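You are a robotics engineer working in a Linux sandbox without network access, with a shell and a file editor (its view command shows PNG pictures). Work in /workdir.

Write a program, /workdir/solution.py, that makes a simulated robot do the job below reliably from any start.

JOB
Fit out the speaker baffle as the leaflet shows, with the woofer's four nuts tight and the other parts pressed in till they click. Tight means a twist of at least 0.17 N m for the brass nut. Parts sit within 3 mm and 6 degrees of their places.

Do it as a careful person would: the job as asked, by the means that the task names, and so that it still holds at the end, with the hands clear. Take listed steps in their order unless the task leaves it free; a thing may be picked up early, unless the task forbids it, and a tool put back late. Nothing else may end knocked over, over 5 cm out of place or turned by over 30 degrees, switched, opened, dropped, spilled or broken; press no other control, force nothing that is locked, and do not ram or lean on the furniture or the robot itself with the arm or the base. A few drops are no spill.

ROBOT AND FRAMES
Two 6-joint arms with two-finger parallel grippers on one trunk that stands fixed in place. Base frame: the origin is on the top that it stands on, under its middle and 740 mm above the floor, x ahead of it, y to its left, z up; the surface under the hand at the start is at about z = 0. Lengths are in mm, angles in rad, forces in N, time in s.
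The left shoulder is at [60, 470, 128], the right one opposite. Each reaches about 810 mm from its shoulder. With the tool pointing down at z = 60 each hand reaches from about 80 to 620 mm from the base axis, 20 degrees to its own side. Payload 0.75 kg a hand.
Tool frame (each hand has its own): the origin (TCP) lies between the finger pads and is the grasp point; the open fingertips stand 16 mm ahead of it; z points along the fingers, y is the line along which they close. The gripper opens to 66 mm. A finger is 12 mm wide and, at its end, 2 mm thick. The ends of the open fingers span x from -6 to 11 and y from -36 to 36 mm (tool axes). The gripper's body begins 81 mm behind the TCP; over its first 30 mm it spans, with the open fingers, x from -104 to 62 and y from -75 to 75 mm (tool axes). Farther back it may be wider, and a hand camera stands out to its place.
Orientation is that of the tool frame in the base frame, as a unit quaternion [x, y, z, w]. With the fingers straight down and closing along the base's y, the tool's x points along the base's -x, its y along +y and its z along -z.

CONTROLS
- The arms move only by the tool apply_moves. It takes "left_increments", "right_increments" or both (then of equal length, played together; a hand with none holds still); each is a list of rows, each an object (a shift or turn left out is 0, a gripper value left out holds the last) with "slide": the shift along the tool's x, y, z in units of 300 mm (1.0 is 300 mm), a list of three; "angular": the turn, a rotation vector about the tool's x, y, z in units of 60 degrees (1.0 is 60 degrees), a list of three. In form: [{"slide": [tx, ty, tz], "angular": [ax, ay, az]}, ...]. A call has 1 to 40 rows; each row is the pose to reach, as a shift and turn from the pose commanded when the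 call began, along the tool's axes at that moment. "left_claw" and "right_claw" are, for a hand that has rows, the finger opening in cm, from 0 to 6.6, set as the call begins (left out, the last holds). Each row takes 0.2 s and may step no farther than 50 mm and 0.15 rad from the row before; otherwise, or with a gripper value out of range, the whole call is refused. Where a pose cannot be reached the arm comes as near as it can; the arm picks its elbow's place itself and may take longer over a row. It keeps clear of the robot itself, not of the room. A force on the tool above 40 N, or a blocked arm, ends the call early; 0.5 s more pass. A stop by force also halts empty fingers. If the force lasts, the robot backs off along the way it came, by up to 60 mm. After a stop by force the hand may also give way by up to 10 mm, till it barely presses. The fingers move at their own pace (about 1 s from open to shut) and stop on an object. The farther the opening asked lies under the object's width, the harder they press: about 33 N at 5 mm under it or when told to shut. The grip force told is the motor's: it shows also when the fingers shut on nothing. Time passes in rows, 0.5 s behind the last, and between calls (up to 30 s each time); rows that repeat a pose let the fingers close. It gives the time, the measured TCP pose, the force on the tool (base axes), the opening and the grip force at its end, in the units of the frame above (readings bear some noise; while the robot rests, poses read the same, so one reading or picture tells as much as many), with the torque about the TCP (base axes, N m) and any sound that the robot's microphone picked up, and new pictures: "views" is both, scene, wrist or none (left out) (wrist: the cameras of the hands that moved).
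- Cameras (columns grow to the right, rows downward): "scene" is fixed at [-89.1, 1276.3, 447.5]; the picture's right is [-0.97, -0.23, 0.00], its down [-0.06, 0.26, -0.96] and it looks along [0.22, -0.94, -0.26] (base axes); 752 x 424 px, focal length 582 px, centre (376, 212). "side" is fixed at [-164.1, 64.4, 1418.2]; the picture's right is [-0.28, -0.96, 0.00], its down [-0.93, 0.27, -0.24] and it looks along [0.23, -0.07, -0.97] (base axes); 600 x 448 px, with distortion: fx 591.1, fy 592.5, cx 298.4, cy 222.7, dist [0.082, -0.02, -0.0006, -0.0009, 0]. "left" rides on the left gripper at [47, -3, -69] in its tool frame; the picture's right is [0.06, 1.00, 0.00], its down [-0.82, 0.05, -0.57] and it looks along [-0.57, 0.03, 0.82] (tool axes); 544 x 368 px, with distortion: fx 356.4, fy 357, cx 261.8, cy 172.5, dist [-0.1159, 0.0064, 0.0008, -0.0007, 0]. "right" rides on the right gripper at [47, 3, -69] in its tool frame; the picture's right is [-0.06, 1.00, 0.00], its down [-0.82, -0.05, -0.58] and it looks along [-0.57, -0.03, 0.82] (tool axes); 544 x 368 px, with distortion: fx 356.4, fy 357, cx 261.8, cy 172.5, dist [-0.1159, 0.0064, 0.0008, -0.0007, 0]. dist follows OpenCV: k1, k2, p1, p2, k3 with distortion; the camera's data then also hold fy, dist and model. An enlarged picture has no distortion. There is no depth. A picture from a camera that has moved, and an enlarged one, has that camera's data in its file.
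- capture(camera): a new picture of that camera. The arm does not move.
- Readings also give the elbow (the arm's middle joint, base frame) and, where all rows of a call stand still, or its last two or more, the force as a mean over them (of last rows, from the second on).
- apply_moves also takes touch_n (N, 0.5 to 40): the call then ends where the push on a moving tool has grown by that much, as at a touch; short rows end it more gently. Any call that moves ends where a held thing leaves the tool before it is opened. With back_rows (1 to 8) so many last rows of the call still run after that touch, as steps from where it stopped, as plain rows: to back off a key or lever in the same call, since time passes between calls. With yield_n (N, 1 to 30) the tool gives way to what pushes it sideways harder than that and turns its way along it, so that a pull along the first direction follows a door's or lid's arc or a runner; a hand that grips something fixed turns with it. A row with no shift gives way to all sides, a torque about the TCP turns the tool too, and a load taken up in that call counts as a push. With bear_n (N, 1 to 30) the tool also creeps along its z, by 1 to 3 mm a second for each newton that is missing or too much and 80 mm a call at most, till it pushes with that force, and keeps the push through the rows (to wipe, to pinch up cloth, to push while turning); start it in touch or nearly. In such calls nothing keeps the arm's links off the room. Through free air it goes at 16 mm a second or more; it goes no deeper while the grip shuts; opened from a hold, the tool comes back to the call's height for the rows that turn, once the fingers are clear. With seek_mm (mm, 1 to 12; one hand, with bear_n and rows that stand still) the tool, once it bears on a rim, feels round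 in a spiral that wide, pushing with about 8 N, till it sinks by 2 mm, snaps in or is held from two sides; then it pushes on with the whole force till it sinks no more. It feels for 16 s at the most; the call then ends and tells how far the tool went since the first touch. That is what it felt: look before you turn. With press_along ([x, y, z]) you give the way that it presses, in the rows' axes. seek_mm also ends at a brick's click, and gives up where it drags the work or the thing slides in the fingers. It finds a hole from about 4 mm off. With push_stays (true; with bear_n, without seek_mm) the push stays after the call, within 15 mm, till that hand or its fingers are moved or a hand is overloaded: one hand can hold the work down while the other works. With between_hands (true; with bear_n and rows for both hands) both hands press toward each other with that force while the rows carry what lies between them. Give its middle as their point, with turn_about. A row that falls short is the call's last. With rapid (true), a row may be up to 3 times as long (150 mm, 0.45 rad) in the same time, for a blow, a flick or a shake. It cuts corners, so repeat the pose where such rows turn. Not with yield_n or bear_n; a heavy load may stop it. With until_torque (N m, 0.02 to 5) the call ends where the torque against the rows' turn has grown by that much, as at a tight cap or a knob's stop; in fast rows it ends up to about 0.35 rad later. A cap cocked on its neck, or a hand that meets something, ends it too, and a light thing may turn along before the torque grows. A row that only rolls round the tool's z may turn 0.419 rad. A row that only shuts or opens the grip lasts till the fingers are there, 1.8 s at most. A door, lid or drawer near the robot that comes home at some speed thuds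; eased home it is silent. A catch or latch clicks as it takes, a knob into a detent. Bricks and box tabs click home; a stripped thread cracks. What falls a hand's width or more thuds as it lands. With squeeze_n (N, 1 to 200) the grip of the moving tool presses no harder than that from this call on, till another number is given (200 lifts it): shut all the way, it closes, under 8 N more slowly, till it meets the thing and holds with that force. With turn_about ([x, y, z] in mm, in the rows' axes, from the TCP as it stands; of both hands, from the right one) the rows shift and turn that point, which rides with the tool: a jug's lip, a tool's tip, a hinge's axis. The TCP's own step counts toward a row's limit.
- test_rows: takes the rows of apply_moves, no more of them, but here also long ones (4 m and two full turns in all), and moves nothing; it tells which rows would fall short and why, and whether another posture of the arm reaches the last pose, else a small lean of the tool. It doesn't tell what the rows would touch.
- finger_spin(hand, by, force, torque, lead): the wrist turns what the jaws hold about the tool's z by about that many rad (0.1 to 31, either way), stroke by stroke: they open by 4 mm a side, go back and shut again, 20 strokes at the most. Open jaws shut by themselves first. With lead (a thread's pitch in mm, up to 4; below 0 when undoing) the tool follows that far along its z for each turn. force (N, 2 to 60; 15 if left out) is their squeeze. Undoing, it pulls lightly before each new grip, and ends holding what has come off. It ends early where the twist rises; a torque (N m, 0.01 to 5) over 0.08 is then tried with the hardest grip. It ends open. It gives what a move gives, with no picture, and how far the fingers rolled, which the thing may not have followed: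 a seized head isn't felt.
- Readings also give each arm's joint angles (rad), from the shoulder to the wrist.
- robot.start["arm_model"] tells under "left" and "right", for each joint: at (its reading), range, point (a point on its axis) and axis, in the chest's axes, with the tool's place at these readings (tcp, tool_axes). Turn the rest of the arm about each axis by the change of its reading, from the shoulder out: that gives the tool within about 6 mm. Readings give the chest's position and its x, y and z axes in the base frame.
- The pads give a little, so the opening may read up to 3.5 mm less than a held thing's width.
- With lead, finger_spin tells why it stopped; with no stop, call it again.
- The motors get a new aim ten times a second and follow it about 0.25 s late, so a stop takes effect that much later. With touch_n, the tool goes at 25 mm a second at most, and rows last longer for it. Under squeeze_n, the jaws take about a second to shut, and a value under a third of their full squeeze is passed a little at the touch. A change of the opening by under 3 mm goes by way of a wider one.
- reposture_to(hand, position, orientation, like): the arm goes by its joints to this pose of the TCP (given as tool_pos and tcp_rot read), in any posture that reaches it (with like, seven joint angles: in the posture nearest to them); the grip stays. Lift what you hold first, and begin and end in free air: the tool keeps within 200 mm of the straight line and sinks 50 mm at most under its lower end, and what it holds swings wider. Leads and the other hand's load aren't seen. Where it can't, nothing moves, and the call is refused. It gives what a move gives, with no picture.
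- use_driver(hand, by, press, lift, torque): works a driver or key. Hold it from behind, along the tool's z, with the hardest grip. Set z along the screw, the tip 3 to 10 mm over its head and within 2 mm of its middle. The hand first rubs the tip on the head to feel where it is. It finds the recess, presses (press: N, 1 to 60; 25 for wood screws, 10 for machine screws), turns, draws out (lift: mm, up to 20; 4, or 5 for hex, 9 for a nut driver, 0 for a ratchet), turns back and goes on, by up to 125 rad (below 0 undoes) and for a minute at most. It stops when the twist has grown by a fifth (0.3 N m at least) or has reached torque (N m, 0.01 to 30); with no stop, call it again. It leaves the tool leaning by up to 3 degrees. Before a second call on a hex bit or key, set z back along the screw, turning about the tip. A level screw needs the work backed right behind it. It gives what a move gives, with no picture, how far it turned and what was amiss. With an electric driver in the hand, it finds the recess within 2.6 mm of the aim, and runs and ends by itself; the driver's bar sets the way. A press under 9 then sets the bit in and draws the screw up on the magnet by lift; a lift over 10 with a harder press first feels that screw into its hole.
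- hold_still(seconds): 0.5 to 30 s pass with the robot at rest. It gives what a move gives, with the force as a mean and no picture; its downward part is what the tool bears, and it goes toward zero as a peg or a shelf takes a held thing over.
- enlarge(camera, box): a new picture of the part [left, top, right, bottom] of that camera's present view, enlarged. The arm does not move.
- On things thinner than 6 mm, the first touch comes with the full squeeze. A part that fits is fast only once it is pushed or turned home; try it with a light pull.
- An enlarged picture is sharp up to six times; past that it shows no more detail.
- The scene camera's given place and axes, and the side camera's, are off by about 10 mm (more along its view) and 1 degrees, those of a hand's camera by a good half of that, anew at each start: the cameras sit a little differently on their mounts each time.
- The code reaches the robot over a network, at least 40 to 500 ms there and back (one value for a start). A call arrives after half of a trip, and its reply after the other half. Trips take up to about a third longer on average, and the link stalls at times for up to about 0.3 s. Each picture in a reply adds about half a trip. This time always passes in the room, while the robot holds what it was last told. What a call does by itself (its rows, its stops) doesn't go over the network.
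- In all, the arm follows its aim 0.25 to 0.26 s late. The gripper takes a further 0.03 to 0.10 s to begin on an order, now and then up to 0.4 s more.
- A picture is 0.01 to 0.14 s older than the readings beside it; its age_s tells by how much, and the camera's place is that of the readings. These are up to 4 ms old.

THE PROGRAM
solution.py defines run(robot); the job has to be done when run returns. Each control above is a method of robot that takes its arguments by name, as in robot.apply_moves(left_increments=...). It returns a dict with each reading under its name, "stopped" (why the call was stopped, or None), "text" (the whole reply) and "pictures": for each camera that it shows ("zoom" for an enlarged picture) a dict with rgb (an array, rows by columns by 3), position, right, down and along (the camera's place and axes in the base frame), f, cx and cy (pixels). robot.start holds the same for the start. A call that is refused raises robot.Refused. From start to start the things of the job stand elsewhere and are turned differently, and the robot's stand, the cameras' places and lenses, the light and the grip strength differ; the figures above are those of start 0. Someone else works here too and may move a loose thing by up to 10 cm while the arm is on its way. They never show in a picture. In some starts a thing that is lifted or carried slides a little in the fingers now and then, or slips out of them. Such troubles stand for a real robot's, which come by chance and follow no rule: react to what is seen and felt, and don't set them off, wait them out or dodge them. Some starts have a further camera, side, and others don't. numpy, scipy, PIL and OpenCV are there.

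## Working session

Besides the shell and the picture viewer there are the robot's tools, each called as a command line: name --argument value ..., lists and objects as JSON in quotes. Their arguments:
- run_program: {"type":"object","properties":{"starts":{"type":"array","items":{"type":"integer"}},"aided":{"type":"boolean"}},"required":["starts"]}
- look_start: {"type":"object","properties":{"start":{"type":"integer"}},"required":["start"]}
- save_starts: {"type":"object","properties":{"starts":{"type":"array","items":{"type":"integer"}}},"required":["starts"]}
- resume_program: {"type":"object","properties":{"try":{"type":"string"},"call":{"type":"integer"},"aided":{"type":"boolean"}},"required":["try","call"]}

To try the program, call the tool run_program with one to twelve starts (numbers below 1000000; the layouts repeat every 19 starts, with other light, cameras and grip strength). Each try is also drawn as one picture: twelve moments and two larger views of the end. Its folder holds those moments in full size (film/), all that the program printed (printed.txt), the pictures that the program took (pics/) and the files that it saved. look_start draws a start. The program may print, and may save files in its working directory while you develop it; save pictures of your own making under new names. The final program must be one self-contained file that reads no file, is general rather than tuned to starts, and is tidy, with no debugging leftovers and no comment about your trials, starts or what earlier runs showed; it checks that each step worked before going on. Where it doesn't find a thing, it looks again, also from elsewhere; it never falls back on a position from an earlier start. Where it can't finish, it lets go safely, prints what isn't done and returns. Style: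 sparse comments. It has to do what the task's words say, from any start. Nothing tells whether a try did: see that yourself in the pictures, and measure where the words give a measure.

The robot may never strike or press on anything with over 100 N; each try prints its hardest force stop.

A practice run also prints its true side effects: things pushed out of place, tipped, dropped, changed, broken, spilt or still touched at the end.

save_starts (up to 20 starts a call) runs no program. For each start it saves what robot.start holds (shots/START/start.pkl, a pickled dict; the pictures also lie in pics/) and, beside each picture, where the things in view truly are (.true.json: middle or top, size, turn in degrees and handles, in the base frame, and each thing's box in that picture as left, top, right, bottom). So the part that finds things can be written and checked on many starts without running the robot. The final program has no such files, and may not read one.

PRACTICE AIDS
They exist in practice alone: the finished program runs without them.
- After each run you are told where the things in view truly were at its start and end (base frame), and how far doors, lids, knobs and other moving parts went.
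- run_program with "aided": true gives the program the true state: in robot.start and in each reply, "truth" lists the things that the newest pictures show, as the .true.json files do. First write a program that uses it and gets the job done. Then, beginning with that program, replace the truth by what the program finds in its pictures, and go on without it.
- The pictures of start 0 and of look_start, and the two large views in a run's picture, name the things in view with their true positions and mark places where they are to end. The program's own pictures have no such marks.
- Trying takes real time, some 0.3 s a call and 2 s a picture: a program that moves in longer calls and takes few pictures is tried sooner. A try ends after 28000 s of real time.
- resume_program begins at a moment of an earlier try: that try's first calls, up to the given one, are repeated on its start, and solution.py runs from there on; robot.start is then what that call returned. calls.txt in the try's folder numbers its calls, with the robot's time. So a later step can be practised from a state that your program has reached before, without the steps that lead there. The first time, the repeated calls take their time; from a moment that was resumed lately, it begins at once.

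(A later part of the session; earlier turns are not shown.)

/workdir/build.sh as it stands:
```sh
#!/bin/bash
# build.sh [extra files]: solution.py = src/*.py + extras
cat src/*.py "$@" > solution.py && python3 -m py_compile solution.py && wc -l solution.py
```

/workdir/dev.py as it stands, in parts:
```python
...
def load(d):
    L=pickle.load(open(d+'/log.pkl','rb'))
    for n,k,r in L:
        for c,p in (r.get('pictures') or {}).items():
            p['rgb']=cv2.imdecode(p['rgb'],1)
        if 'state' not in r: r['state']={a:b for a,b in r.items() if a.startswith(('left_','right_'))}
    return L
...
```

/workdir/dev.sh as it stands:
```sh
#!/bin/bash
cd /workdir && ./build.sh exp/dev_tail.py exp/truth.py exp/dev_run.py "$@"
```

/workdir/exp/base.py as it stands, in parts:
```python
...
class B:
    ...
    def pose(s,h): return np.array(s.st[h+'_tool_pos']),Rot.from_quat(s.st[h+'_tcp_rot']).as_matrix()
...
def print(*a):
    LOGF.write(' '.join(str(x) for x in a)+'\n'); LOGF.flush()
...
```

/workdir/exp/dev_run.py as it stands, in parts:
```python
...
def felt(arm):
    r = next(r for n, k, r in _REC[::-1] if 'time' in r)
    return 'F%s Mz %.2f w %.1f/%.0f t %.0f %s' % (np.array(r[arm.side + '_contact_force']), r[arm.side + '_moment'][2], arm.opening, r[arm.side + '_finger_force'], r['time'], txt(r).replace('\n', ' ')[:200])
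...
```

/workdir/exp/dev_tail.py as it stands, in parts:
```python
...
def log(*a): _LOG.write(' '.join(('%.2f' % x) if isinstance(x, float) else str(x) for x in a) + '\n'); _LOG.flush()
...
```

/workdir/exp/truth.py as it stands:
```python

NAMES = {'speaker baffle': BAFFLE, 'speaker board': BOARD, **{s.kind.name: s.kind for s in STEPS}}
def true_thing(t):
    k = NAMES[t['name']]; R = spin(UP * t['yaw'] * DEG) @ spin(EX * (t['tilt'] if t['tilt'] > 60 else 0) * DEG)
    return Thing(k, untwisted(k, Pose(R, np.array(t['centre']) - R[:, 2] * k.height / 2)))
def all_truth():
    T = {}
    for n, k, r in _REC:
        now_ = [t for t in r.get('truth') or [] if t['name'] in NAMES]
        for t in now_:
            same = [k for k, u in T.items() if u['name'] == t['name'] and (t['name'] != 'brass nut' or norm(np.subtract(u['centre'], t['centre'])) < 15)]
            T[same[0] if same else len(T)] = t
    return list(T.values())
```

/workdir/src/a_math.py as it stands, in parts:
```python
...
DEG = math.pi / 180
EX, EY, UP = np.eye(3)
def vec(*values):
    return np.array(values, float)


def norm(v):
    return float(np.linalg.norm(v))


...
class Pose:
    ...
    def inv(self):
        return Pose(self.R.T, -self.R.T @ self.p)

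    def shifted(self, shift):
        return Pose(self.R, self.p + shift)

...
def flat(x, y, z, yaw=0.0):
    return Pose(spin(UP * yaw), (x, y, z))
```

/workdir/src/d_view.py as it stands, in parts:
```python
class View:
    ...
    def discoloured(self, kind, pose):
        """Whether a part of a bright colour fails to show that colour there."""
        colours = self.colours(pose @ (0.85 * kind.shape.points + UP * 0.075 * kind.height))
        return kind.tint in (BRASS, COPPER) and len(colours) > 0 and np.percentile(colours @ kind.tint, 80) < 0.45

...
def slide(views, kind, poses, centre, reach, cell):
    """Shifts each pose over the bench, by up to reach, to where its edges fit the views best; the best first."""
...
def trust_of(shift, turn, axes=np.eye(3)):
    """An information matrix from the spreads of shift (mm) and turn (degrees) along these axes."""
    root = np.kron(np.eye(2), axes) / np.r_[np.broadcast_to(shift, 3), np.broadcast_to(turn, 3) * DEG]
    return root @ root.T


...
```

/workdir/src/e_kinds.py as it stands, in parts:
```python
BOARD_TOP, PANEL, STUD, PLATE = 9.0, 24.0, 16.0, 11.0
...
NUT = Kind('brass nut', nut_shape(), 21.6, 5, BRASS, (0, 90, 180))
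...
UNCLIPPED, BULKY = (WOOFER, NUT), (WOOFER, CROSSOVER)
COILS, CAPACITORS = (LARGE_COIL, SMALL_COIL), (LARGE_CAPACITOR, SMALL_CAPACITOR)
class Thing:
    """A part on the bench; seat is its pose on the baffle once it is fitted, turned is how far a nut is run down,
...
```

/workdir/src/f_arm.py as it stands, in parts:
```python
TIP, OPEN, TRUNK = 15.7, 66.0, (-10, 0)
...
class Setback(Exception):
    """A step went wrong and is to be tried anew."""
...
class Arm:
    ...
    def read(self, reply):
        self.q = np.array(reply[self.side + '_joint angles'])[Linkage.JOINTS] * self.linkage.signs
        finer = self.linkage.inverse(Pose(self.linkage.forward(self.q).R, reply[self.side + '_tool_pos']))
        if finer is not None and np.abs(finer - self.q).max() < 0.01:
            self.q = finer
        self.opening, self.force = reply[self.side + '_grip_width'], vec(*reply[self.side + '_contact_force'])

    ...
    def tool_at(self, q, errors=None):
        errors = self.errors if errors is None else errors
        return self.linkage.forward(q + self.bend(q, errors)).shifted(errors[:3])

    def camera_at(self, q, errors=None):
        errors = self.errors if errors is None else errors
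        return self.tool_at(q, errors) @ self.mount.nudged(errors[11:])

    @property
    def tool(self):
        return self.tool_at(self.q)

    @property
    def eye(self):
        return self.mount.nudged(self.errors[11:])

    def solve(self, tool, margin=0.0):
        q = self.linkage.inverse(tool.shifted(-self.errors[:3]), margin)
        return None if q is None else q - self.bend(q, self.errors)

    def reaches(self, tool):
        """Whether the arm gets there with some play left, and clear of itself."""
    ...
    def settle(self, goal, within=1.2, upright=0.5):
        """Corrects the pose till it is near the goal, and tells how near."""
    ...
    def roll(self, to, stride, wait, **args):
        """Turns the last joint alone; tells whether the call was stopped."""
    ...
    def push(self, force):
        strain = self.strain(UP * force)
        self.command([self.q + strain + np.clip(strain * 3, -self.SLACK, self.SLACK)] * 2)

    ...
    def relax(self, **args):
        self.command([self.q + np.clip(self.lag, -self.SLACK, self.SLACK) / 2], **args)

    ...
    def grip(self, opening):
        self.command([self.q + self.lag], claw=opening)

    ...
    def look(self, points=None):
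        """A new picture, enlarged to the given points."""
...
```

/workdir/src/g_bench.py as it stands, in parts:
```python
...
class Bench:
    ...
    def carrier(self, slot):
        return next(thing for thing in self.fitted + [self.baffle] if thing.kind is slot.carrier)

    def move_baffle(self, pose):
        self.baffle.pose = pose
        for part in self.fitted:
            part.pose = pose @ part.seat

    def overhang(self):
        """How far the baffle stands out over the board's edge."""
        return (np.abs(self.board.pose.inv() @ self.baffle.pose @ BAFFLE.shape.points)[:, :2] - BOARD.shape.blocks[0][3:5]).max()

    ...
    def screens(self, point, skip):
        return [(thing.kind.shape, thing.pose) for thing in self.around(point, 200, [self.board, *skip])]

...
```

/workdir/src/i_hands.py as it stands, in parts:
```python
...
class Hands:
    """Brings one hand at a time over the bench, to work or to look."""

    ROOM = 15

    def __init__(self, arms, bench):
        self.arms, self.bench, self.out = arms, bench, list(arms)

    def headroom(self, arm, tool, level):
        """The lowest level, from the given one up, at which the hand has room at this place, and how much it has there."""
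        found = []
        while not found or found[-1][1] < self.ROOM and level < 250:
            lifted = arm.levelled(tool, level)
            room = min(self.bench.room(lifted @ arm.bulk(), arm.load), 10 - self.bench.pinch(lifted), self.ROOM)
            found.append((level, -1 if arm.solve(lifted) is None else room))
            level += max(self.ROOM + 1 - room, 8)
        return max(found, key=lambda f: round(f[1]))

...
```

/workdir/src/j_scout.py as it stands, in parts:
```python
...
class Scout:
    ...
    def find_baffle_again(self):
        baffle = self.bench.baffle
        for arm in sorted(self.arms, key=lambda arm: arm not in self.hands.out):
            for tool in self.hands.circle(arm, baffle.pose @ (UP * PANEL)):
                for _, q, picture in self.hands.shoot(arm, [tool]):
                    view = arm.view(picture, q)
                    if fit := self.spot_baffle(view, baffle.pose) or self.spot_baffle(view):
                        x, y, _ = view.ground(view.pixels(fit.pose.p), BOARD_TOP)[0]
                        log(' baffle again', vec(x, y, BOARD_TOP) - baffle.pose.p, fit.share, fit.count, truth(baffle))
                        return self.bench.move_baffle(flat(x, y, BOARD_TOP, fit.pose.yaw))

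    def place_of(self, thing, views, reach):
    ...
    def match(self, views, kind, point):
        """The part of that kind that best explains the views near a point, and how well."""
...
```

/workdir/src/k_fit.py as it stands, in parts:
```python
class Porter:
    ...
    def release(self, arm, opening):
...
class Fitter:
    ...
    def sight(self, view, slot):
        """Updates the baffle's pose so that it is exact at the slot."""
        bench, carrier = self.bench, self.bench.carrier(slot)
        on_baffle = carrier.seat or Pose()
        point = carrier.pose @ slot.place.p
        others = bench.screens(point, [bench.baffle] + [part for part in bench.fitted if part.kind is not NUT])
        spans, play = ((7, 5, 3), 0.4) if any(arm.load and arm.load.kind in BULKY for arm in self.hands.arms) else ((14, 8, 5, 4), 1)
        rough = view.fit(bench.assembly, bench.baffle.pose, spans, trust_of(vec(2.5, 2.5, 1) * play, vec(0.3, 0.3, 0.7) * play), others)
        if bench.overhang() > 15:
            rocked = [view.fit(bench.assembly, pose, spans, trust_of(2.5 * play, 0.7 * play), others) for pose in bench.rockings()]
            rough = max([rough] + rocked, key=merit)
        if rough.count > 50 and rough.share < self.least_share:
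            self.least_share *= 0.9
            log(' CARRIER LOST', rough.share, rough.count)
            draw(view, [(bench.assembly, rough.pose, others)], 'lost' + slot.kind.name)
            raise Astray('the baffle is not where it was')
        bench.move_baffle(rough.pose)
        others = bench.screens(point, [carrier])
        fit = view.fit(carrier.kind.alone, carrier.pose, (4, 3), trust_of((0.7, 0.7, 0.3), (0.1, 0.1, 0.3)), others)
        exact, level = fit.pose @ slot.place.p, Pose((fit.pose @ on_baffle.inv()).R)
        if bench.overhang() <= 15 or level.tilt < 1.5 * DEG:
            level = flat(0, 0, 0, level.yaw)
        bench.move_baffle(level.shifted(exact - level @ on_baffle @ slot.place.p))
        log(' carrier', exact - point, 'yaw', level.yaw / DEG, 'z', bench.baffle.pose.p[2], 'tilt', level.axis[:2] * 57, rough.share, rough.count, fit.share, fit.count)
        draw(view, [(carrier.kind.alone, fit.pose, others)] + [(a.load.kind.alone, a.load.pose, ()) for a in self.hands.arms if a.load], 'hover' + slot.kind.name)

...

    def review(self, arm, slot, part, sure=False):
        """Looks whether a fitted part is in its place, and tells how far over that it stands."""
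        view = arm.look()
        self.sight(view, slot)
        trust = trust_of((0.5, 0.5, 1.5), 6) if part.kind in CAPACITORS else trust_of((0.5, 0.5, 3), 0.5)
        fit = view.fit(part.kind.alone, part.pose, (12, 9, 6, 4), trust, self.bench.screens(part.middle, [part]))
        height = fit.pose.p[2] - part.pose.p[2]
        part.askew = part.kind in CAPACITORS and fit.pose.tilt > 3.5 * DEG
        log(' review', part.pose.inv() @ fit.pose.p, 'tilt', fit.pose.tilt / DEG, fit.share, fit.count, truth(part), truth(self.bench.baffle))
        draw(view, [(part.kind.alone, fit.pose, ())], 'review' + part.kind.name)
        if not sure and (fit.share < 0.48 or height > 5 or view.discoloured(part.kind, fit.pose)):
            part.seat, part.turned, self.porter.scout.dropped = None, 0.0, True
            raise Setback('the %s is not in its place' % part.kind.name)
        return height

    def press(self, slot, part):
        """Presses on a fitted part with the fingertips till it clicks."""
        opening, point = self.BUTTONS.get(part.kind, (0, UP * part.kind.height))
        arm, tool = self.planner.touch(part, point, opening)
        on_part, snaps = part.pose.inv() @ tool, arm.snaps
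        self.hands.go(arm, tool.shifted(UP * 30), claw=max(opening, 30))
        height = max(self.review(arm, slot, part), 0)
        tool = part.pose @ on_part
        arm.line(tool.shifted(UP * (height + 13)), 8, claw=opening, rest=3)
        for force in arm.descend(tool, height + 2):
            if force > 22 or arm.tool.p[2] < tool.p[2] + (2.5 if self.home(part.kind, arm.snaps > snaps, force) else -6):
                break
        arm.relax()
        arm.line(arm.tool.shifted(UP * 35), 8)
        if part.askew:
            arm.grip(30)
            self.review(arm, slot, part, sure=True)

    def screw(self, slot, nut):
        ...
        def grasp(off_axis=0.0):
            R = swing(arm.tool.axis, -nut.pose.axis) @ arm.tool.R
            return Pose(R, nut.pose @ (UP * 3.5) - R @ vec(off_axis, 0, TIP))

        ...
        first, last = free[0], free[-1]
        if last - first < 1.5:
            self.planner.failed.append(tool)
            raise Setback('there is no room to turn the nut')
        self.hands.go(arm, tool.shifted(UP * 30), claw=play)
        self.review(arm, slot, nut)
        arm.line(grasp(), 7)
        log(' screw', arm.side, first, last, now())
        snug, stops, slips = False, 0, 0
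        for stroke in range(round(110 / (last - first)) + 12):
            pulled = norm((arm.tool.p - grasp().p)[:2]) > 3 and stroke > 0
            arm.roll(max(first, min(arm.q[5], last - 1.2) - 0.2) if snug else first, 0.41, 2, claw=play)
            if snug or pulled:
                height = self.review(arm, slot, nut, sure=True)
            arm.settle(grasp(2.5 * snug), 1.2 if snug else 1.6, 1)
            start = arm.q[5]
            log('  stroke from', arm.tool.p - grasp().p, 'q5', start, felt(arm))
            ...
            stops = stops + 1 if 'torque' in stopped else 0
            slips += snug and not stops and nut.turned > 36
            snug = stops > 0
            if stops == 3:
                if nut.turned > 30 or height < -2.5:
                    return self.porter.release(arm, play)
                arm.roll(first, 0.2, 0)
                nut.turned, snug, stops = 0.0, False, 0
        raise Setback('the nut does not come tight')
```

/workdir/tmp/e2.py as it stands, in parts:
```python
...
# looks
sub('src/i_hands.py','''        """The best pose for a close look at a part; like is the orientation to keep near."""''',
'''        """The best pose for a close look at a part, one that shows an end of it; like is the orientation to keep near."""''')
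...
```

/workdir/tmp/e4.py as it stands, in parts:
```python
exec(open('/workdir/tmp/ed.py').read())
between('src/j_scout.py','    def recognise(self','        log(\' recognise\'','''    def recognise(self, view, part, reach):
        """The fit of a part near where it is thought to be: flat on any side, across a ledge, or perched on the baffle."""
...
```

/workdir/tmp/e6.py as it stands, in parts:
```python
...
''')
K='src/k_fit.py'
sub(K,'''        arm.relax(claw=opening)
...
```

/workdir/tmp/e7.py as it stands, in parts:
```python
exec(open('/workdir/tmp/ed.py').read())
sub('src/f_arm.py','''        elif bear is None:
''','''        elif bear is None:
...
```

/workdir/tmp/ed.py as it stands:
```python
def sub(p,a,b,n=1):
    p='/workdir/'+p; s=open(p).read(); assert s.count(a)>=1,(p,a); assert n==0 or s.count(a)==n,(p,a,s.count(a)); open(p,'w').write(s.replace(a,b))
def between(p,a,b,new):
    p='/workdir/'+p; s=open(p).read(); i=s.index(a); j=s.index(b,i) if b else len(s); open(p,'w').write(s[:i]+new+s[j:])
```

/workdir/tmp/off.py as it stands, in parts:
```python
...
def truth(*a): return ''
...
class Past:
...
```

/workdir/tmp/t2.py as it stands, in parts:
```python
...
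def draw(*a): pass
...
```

View /workdir/tmp/v.png

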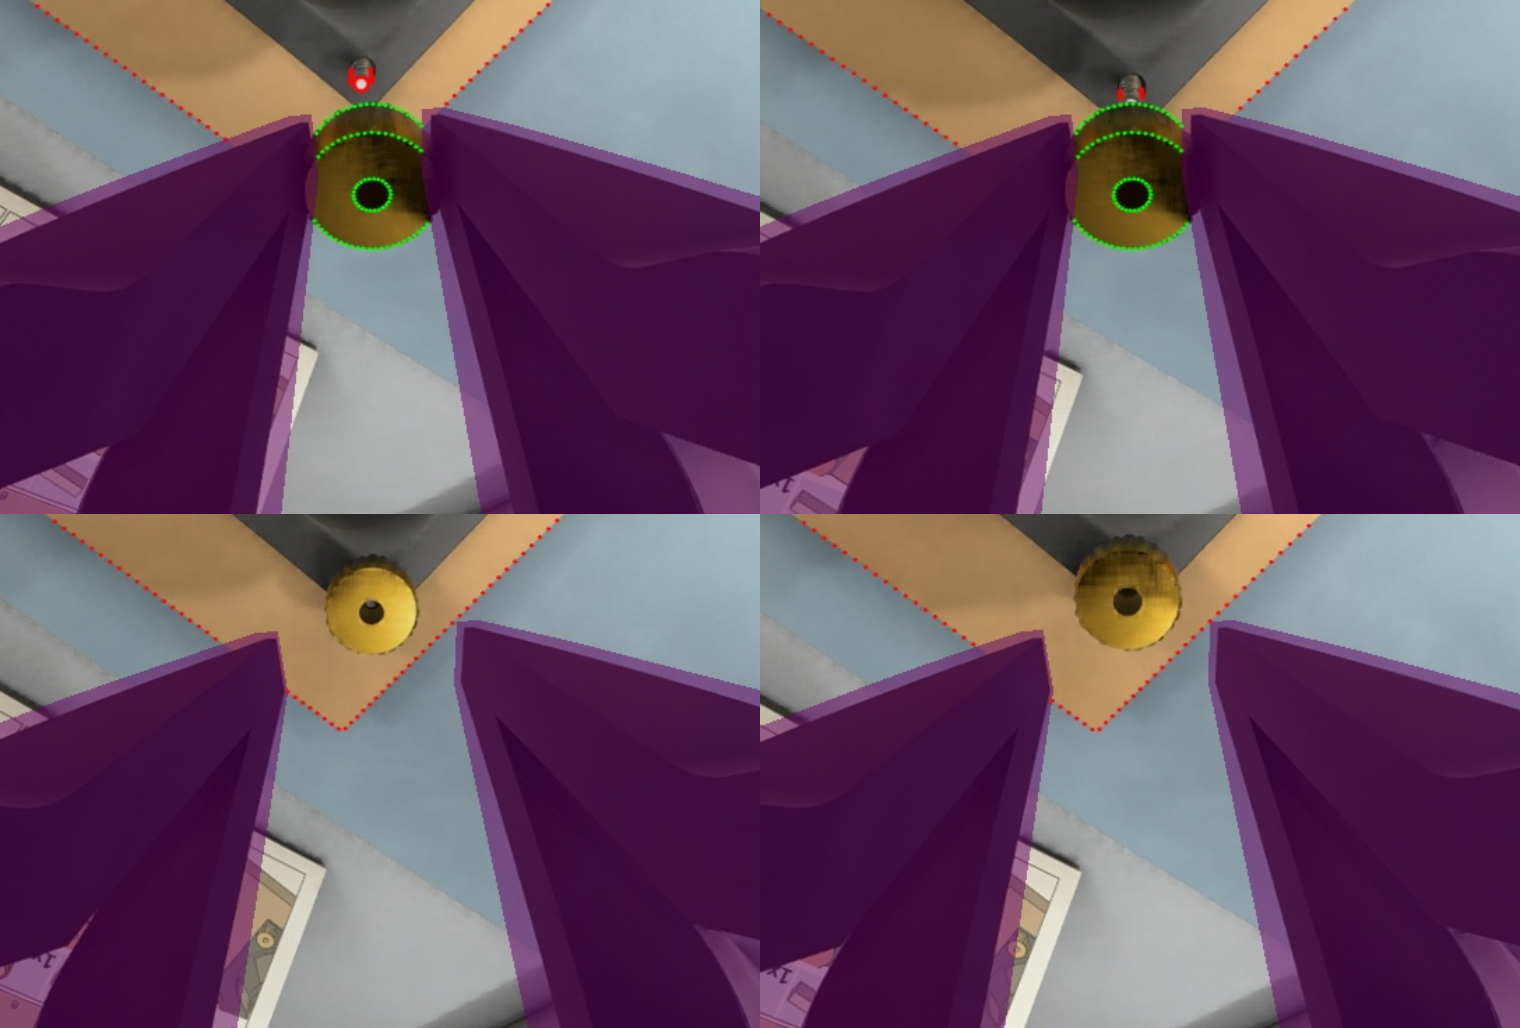

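```bash
cd /workdir && cat tmp/ed.py && python3 - <<'E'
exec(open('tmp/ed.py').read())
k='src/k_fit.py'
sub(k,"""        rough = view.fit(bench.assembly, bench.baffle.pose, spans, trust_of(vec(2.5, 2.5, 1) * play, vec(0.3, 0.3, 0.7) * play), others)
        if bench.overhang() > 15:
""","""        rise = 0.15 if slot.kind is NUT else 1  # A corner of the baffle tells too little of its height.
        rough = view.fit(bench.assembly, bench.baffle.pose, spans, trust_of(vec(2.5, 2.5, rise) * play, vec(0.3, 0.3, 0.7) * play), others)
        if bench.overhang() > 15 and rough.count > 200:
""")
sub(k,"""        fit = view.fit(carrier.kind.alone, carrier.pose, (4, 3), trust_of((0.7, 0.7, 0.3), (0.1, 0.1, 0.3)), others)
""","""        fit = view.fit(carrier.kind.alone, carrier.pose, (4, 3), trust_of((0.7, 0.7, min(rise, 0.3)), (0.1, 0.1, 0.3)), others)
""")
between(k,"    def review(self, arm, slot, part, sure=False):","    def press(self, slot, part):",'''    def locate(self, view, part):
        """How far a fitted part stands over its place, or None if it is not there. A nut also shows where its stud is."""
        poses, others = [part.pose], self.bench.screens(part.middle, [part])
        trust = trust_of((0.5, 0.5, 1.5), 6) if part.kind in CAPACITORS else trust_of((0.5, 0.5, 3), 0.5)
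        if part.kind is NUT:
            poses, trust = [part.pose @ flat(0, 0, -min(part.turned / 7.7, 5), 0)], trust_of((3, 3, 1.5), 0.5)
            poses += slide([view], NUT, poses, part.middle, 9, 0.6)
        fit = max((view.fit(part.kind.alone, pose, (12, 9, 6, 4), trust, others) for pose in poses), key=merit)
        x, y, height = part.pose.inv() @ fit.pose.p
        part.askew = part.kind in CAPACITORS and fit.pose.tilt > 3.5 * DEG
        log(' review', part.pose.inv() @ fit.pose.p, 'tilt', fit.pose.tilt / DEG, fit.share, fit.count, truth(part), truth(self.bench.baffle))
        draw(view, [(part.kind.alone, fit.pose, ())], 'review' + part.kind.name)
        if fit.share < 0.48 or height > 5 or math.hypot(x, y) > (7 if part.turned < 10 else 12) or view.discoloured(part.kind, fit.pose):
            return None
        if part.kind is NUT:
            self.bench.move_baffle(self.bench.baffle.pose.shifted(part.pose.R @ vec(x, y, 0)))
        return height

    def review(self, arm, slot, part, sure=False):
        """Looks whether a fitted part is in its place, and tells how far over that it stands."""
        view = arm.look()
        self.sight(view, slot)
        height = self.locate(view, part)
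        if height is None and not sure:
            part.seat, part.turned, self.porter.scout.dropped = None, 0.0, True
            raise Setback('the %s is not in its place' % part.kind.name)
        return height or 0

''')
between(k,"        snug, stops, slips = False, 0, 0","        raise Setback('the nut does not come tight')",'''        snug, stops, wrenchings = False, 0, 0
        for stroke in range(round(110 / (last - first)) + 12):
            pulled = norm((arm.tool.p - grasp().p)[:2]) > 3 and stroke > 0
            arm.roll(max(first, min(arm.q[5], last - 0.9) - 0.2) if snug else first, 0.41, 2, claw=play)
            if (snug or pulled) and (height := self.locate(arm.look(), nut)) is None:
                raise Setback('the nut does not show between the fingers')
            arm.settle(grasp(2.5 * snug), 1.2 if snug else 1.6, 1)
            start = arm.q[5]
            log('  stroke from', arm.tool.p - grasp().p, 'q5', start, felt(arm))
            if snug:
                stopped = arm.roll(start + 0.85, 0.05, 5, claw=0, until_torque=max(0.2, 0.28 - 0.03 * wrenchings))
            else:
                if stroke % 9 == 0:
                    arm.grip(0)
                    arm.push(5)
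                stopped = arm.roll(last, 0.41 if nut.turned < 30 else 0.2, 4, claw=0, until_torque=0.12)
            nut.turned += arm.q[5] - start
            log('  tighten' if snug else '  turn', nut.turned, arm.tool.p - grasp().p, 'q5', arm.q[5], felt(arm))
            if stroke % 9 == 0:
                arm.relax()
            if arm.opening < 8:
                raise Setback('the nut is not between the fingers')
            # A weak grip slips round the seated nut short of the full twist, and draws it up over several strokes.
            wrenchings = wrenchings + snug if arm.q[5] - start < 1 else 0
            stops = stops + 1 if 'torque' in stopped else 0
            if stops == 3 or snug and wrenchings >= (3 if stops else 5):
                if nut.turned > 30 or height < -2.5:
                    return self.porter.release(arm, play)
                arm.roll(first, 0.2, 0)
                nut.turned, stops, wrenchings = 0.0, 0, 0
            snug = stops > 0
''')
j='src/j_scout.py'
sub(j,"""                        return self.bench.move_baffle(flat(x, y, BOARD_TOP, fit.pose.yaw))
""","""                        self.bench.move_baffle(fit.pose)
                        if self.bench.overhang() <= 15:
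                            self.bench.move_baffle(flat(x, y, BOARD_TOP, fit.pose.yaw))
                        return
""")
h='src/i_hands.py'
sub(h,"""    ROOM = 15

    def __init__(self, arms, bench):
        self.arms, self.bench, self.out = arms, bench, list(arms)
""","""    def __init__(self, arms, bench):
        self.arms, self.bench, self.out = arms, bench, list(arms)
""")
sub(h,"self.ROOM","arm.berth",0)
a='src/f_arm.py'
sub(a,"""    def solve(self, tool, margin=0.0):""","""    @property
    def berth(self):
        \"\"\"The room to keep on the way; it is slight under a part that could roll off if it fell.\"\"\"
        return 26 if self.load and self.load.kind in BULKY else 15

    def solve(self, tool, margin=0.0):""")
E
sed -n 1,60p src/i_hands.py | grep -n berth; sed -n '/def screw/,$p' src/k_fit.py
```

```text
def sub(p,a,b,n=1):
    p='/workdir/'+p; s=open(p).read(); assert s.count(a)>=1,(p,a); assert n==0 or s.count(a)==n,(p,a,s.count(a)); open(p,'w').write(s.replace(a,b))
def between(p,a,b,new):
    p='/workdir/'+p; s=open(p).read(); i=s.index(a); j=s.index(b,i) if b else len(s); open(p,'w').write(s[:i]+new+s[j:])
15:        while not found or found[-1][1] < arm.berth and level < 250:
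17:            room = min(self.bench.room(lifted @ arm.bulk(), arm.load), 10 - self.bench.pinch(lifted), arm.berth)
19:            level += max(arm.berth + 1 - room, 8)
24:        floor = arm.berth + 1 if arm.load else 85 if self.bench.parts else 165
46:            if ways and ways[-1][0] >= arm.berth and not arm.load:
    def screw(self, slot, nut):
        """Runs a nut down its stud by strokes of the wrist, then tightens it."""
        play = 29
        arm, tool = self.planner.touch(nut, UP * 3.5, play)

        def grasp(off_axis=0.0):
            R = swing(arm.tool.axis, -nut.pose.axis) @ arm.tool.R
            return Pose(R, nut.pose @ (UP * 3.5) - R @ vec(off_axis, 0, TIP))

        rolls = [(self.bench.clearance(arm, tool @ flat(0, 0, 0, roll - arm.solve(tool)[5]), play + 6, nut) > 0, roll)
                 for roll in np.linspace(-2.8, 2.8, 29)]
        free = max(([roll for _, roll in run] for clear, run in itertools.groupby(rolls, lambda r: r[0]) if clear), key=len, default=[0])
        first, last = free[0], free[-1]
        if last - first < 1.5:
            self.planner.failed.append(tool)
            raise Setback('there is no room to turn the nut')
        self.hands.go(arm, tool.shifted(UP * 30), claw=play)
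        self.review(arm, slot, nut)
        arm.line(grasp(), 7)
        log(' screw', arm.side, first, last, now())
        snug, stops, wrenchings = False, 0, 0
        for stroke in range(round(110 / (last - first)) + 12):
            pulled = norm((arm.tool.p - grasp().p)[:2]) > 3 and stroke > 0
            arm.roll(max(first, min(arm.q[5], last - 0.9) - 0.2) if snug else first, 0.41, 2, claw=play)
            if (snug or pulled) and (height := self.locate(arm.look(), nut)) is None:
                raise Setback('the nut does not show between the fingers')
            arm.settle(grasp(2.5 * snug), 1.2 if snug else 1.6, 1)
            start = arm.q[5]
            log('  stroke from', arm.tool.p - grasp().p, 'q5', start, felt(arm))
            if snug:
                stopped = arm.roll(start + 0.85, 0.05, 5, claw=0, until_torque=max(0.2, 0.28 - 0.03 * wrenchings))
            else:
                if stroke % 9 == 0:
                    arm.grip(0)
                    arm.push(5)
                stopped = arm.roll(last, 0.41 if nut.turned < 30 else 0.2, 4, claw=0, until_torque=0.12)
            nut.turned += arm.q[5] - start
            log('  tighten' if snug else '  turn', nut.turned, arm.tool.p - grasp().p, 'q5', arm.q[5], felt(arm))
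            if stroke % 9 == 0:
                arm.relax()
            if arm.opening < 8:
                raise Setback('the nut is not between the fingers')
            # A weak grip slips round the seated nut short of the full twist, and draws it up over several strokes.
            wrenchings = wrenchings + snug if arm.q[5] - start < 1 else 0
            stops = stops + 1 if 'torque' in stopped else 0
            if stops == 3 or snug and wrenchings >= (3 if stops else 5):
                if nut.turned > 30 or height < -2.5:
                    return self.porter.release(arm, play)
                arm.roll(first, 0.2, 0)
                nut.turned, stops, wrenchings = 0.0, 0, 0
            snug = stops > 0
        raise Setback('the nut does not come tight')
```

```bash
cd /workdir && cat > tmp/t3.py <<'E'
exec(open('/workdir/tmp/off.py').read())
import re
rng=np.random.default_rng(0)
def log(*a): quiet.append(a)
def draw(*a): pass
for name in sys.argv[1:]:
    P=Past(name); j=P.job; b=j.bench; quiet=[]; out=[]
    ns=sorted(int(m[1]) for f in os.listdir('/workdir/runs/'+name) if (m:=re.match(r'o_(\d+)_reviewbrass_nut\.jpg',f)))
    for n in ns[::2]:
        arm,view=P.view(n-1)
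        tip=arm.tool@(UP*TIP)
        T=[t for t in P.L[n-1][2].get('truth') or [] if 'nut' in t['name']]
        T=[np.array(t['middle'],float) for t in T if 'middle' in t]
        if not T or tip[2]>80: continue
        t=min(T,key=lambda t:norm((t-tip)[:2]))
        if norm((t-tip)[:2])>20: continue
        res=[]
        for _ in range(2):
            nut=Thing(NUT,Pose()); nut.seat=Pose(); nut.turned=39 if t[2]<46 else 0; b.parts=[nut]
            a=rng.uniform(0,6.3); p=tip+4*vec(np.cos(a),np.sin(a),0)
            b.baffle.pose=flat(0,0,0,0); nut.seat=flat(p[0],p[1],40,0); b.move_baffle(b.baffle.pose)
            h=j.fitter.locate(view,nut); q=quiet[-1]
            res.append((h,q[4],nut.pose.p[:2]))
        out.append((tip[2]<55,res[0][1],res[1][1],norm(res[0][2]-res[1][2]),(res[0][0] or 99)+5*(t[2]<46) ))
    out=np.array(out,float)
    print(name,len(out),'low',out[:,0].sum(),'share min %.2f mean %.2f'%(out[:,1:3].min(),out[:,1:3].mean()),'gap',np.sort(out[:,3])[-3:],'h',np.percentile(out[:,4],[0,50,90,100]),flush=True)
E
timeout 570 python3 tmp/t3.py 029_start58 029_start60 029_start74 029_start70 029_start67 029_start59 029_start63 029_start65 029_start71 028_start57 028_start61 028_start68 028_start72 028_start75
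```

```text
Traceback (most recent call last):
  File "/workdir/tmp/t3.py", line 26, in <module>
    print(name,len(out),'low',out[:,0].sum(),'share min %.2f mean %.2f'%(out[:,1:3].min(),out[:,1:3].mean()),'gap',np.sort(out[:,3])[-3:],'h',np.percentile(out[:,4],[0,50,90,100]),flush=True)
                              ~~~^^^^^
IndexError: too many indices for array: array is 1-dimensional, but 2 were indexed
```

```bash
cd /workdir && python3 - <<'E'
import pickle
L=pickle.load(open('/workdir/runs/029_start58/log.pkl','rb'))
import os,re
ns=sorted(int(m[1]) for f in os.listdir('/workdir/runs/029_start58') if (m:=re.match(r'o_(\d+)_reviewbrass_nut\.jpg',f)))
print(ns[:8]); print(L[ns[0]-1][0], str(L[ns[0]-1][2].get('truth'))[:600])
E
```

```text
[159, 161, 186, 191, 198, 210, 220, 225]
capture [{'name': 'speaker baffle', 'centre': [315.0, 30.0, 29.0], 'size': [320.0, 190.0, 40.0], 'yaw': -90.0, 'tilt': 0, 'foot_top_z': [9.0, 49.0]}, {'name': 'woofer', 'centre': [316.0, 112.0, 62.0], 'size': [124.0, 124.0, 58.0], 'yaw': -90.0, 'tilt': 0, 'foot_top_z': [33.0, 91.0]}, {'name': 'brass nut', 'centre': [262.0, 165.0, 49.0], 'size': [22.0, 22.0, 17.0], 'yaw': 65.0, 'tilt': 0, 'foot_top_z': [41.0, 58.0]}, {'name': 'brass nut', 'centre': [196.0, 389.0, 10.0], 'size': [22.0, 22.0, 17.0], 'yaw': -9.0, 'tilt': 9, 'foot_top_z': [-1.0, 20.0]}, {'name': 'brass nut', 'centre': [316.0, 465.0, 9.0], 
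```

```bash
cd /workdir && sed -i "s/t\['middle'\],float) for t in T if 'middle' in t/t['centre'],float) for t in T if 'centre' in t/" tmp/t3.py && timeout 570 python3 tmp/t3.py 029_start58 029_start60 029_start74 029_start70 029_start67 029_start59 029_start63 029_start65 029_start71 028_start57 028_start61 028_start68 028_start72 028_start75
```

```text
029_start58 26 low 22.0 share min 0.20 mean 0.63 gap [ 9.5 12.6 14.9] h [ -1.3   1.1   1.4 104. ]
029_start60 32 low 31.0 share min 0.26 mean 0.71 gap [0.  4.4 7.4] h [  0.9   1.5   1.8 104. ]
029_start74 16 low 15.0 share min 0.60 mean 0.70 gap [0.  0.  8.2] h [0.1 0.9 1.9 2.1]
029_start70 15 low 15.0 share min 0.66 mean 0.74 gap [0.  0.  7.5] h [-2.1  1.4  1.7  2. ]
029_start67 7 low 6.0 share min 0.61 mean 0.69 gap [0.  0.  8.6] h [-2.5  0.7 40.6 99. ]
029_start59 4 low 4.0 share min 0.70 mean 0.72 gap [0. 0. 0.] h [1.  1.8 2.1 2.2]
029_start63 5 low 5.0 share min 0.65 mean 0.72 gap [0.  0.  0.1] h [-2.   1.3  1.5  1.6]
029_start65 6 low 5.0 share min 0.62 mean 0.68 gap [0.  0.  3.6] h [-0.   1.2 50.3 99. ]
029_start71 4 low 4.0 share min 0.65 mean 0.70 gap [0. 0. 0.] h [0.9 1.1 1.4 1.5]
028_start57 6 low 6.0 share min 0.64 mean 0.70 gap [0. 0. 0.] h [1.  1.4 1.5 1.6]
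028_start61 15 low 14.0 share min 0.65 mean 0.74 gap [0.  0.  0.1] h [-0.1  1.6  1.9  2.2]
028_start68 4 low 4.0 share min 0.61 mean 0.66 gap [0. 0. 0.] h [0.8 1.  1.4 1.4]
028_start72 4 low 4.0 share min 0.61 mean 0.67 gap [0. 0. 0.] h [0.7 1.1 1.3 1.3]
028_start75 8 low 6.0 share min 0.64 mean 0.71 gap [0. 0. 0.] h [-0.1  1.2  1.4  1.5]
```

```bash
cd /workdir && ./dev.sh
```

```text
2150 solution.py
```

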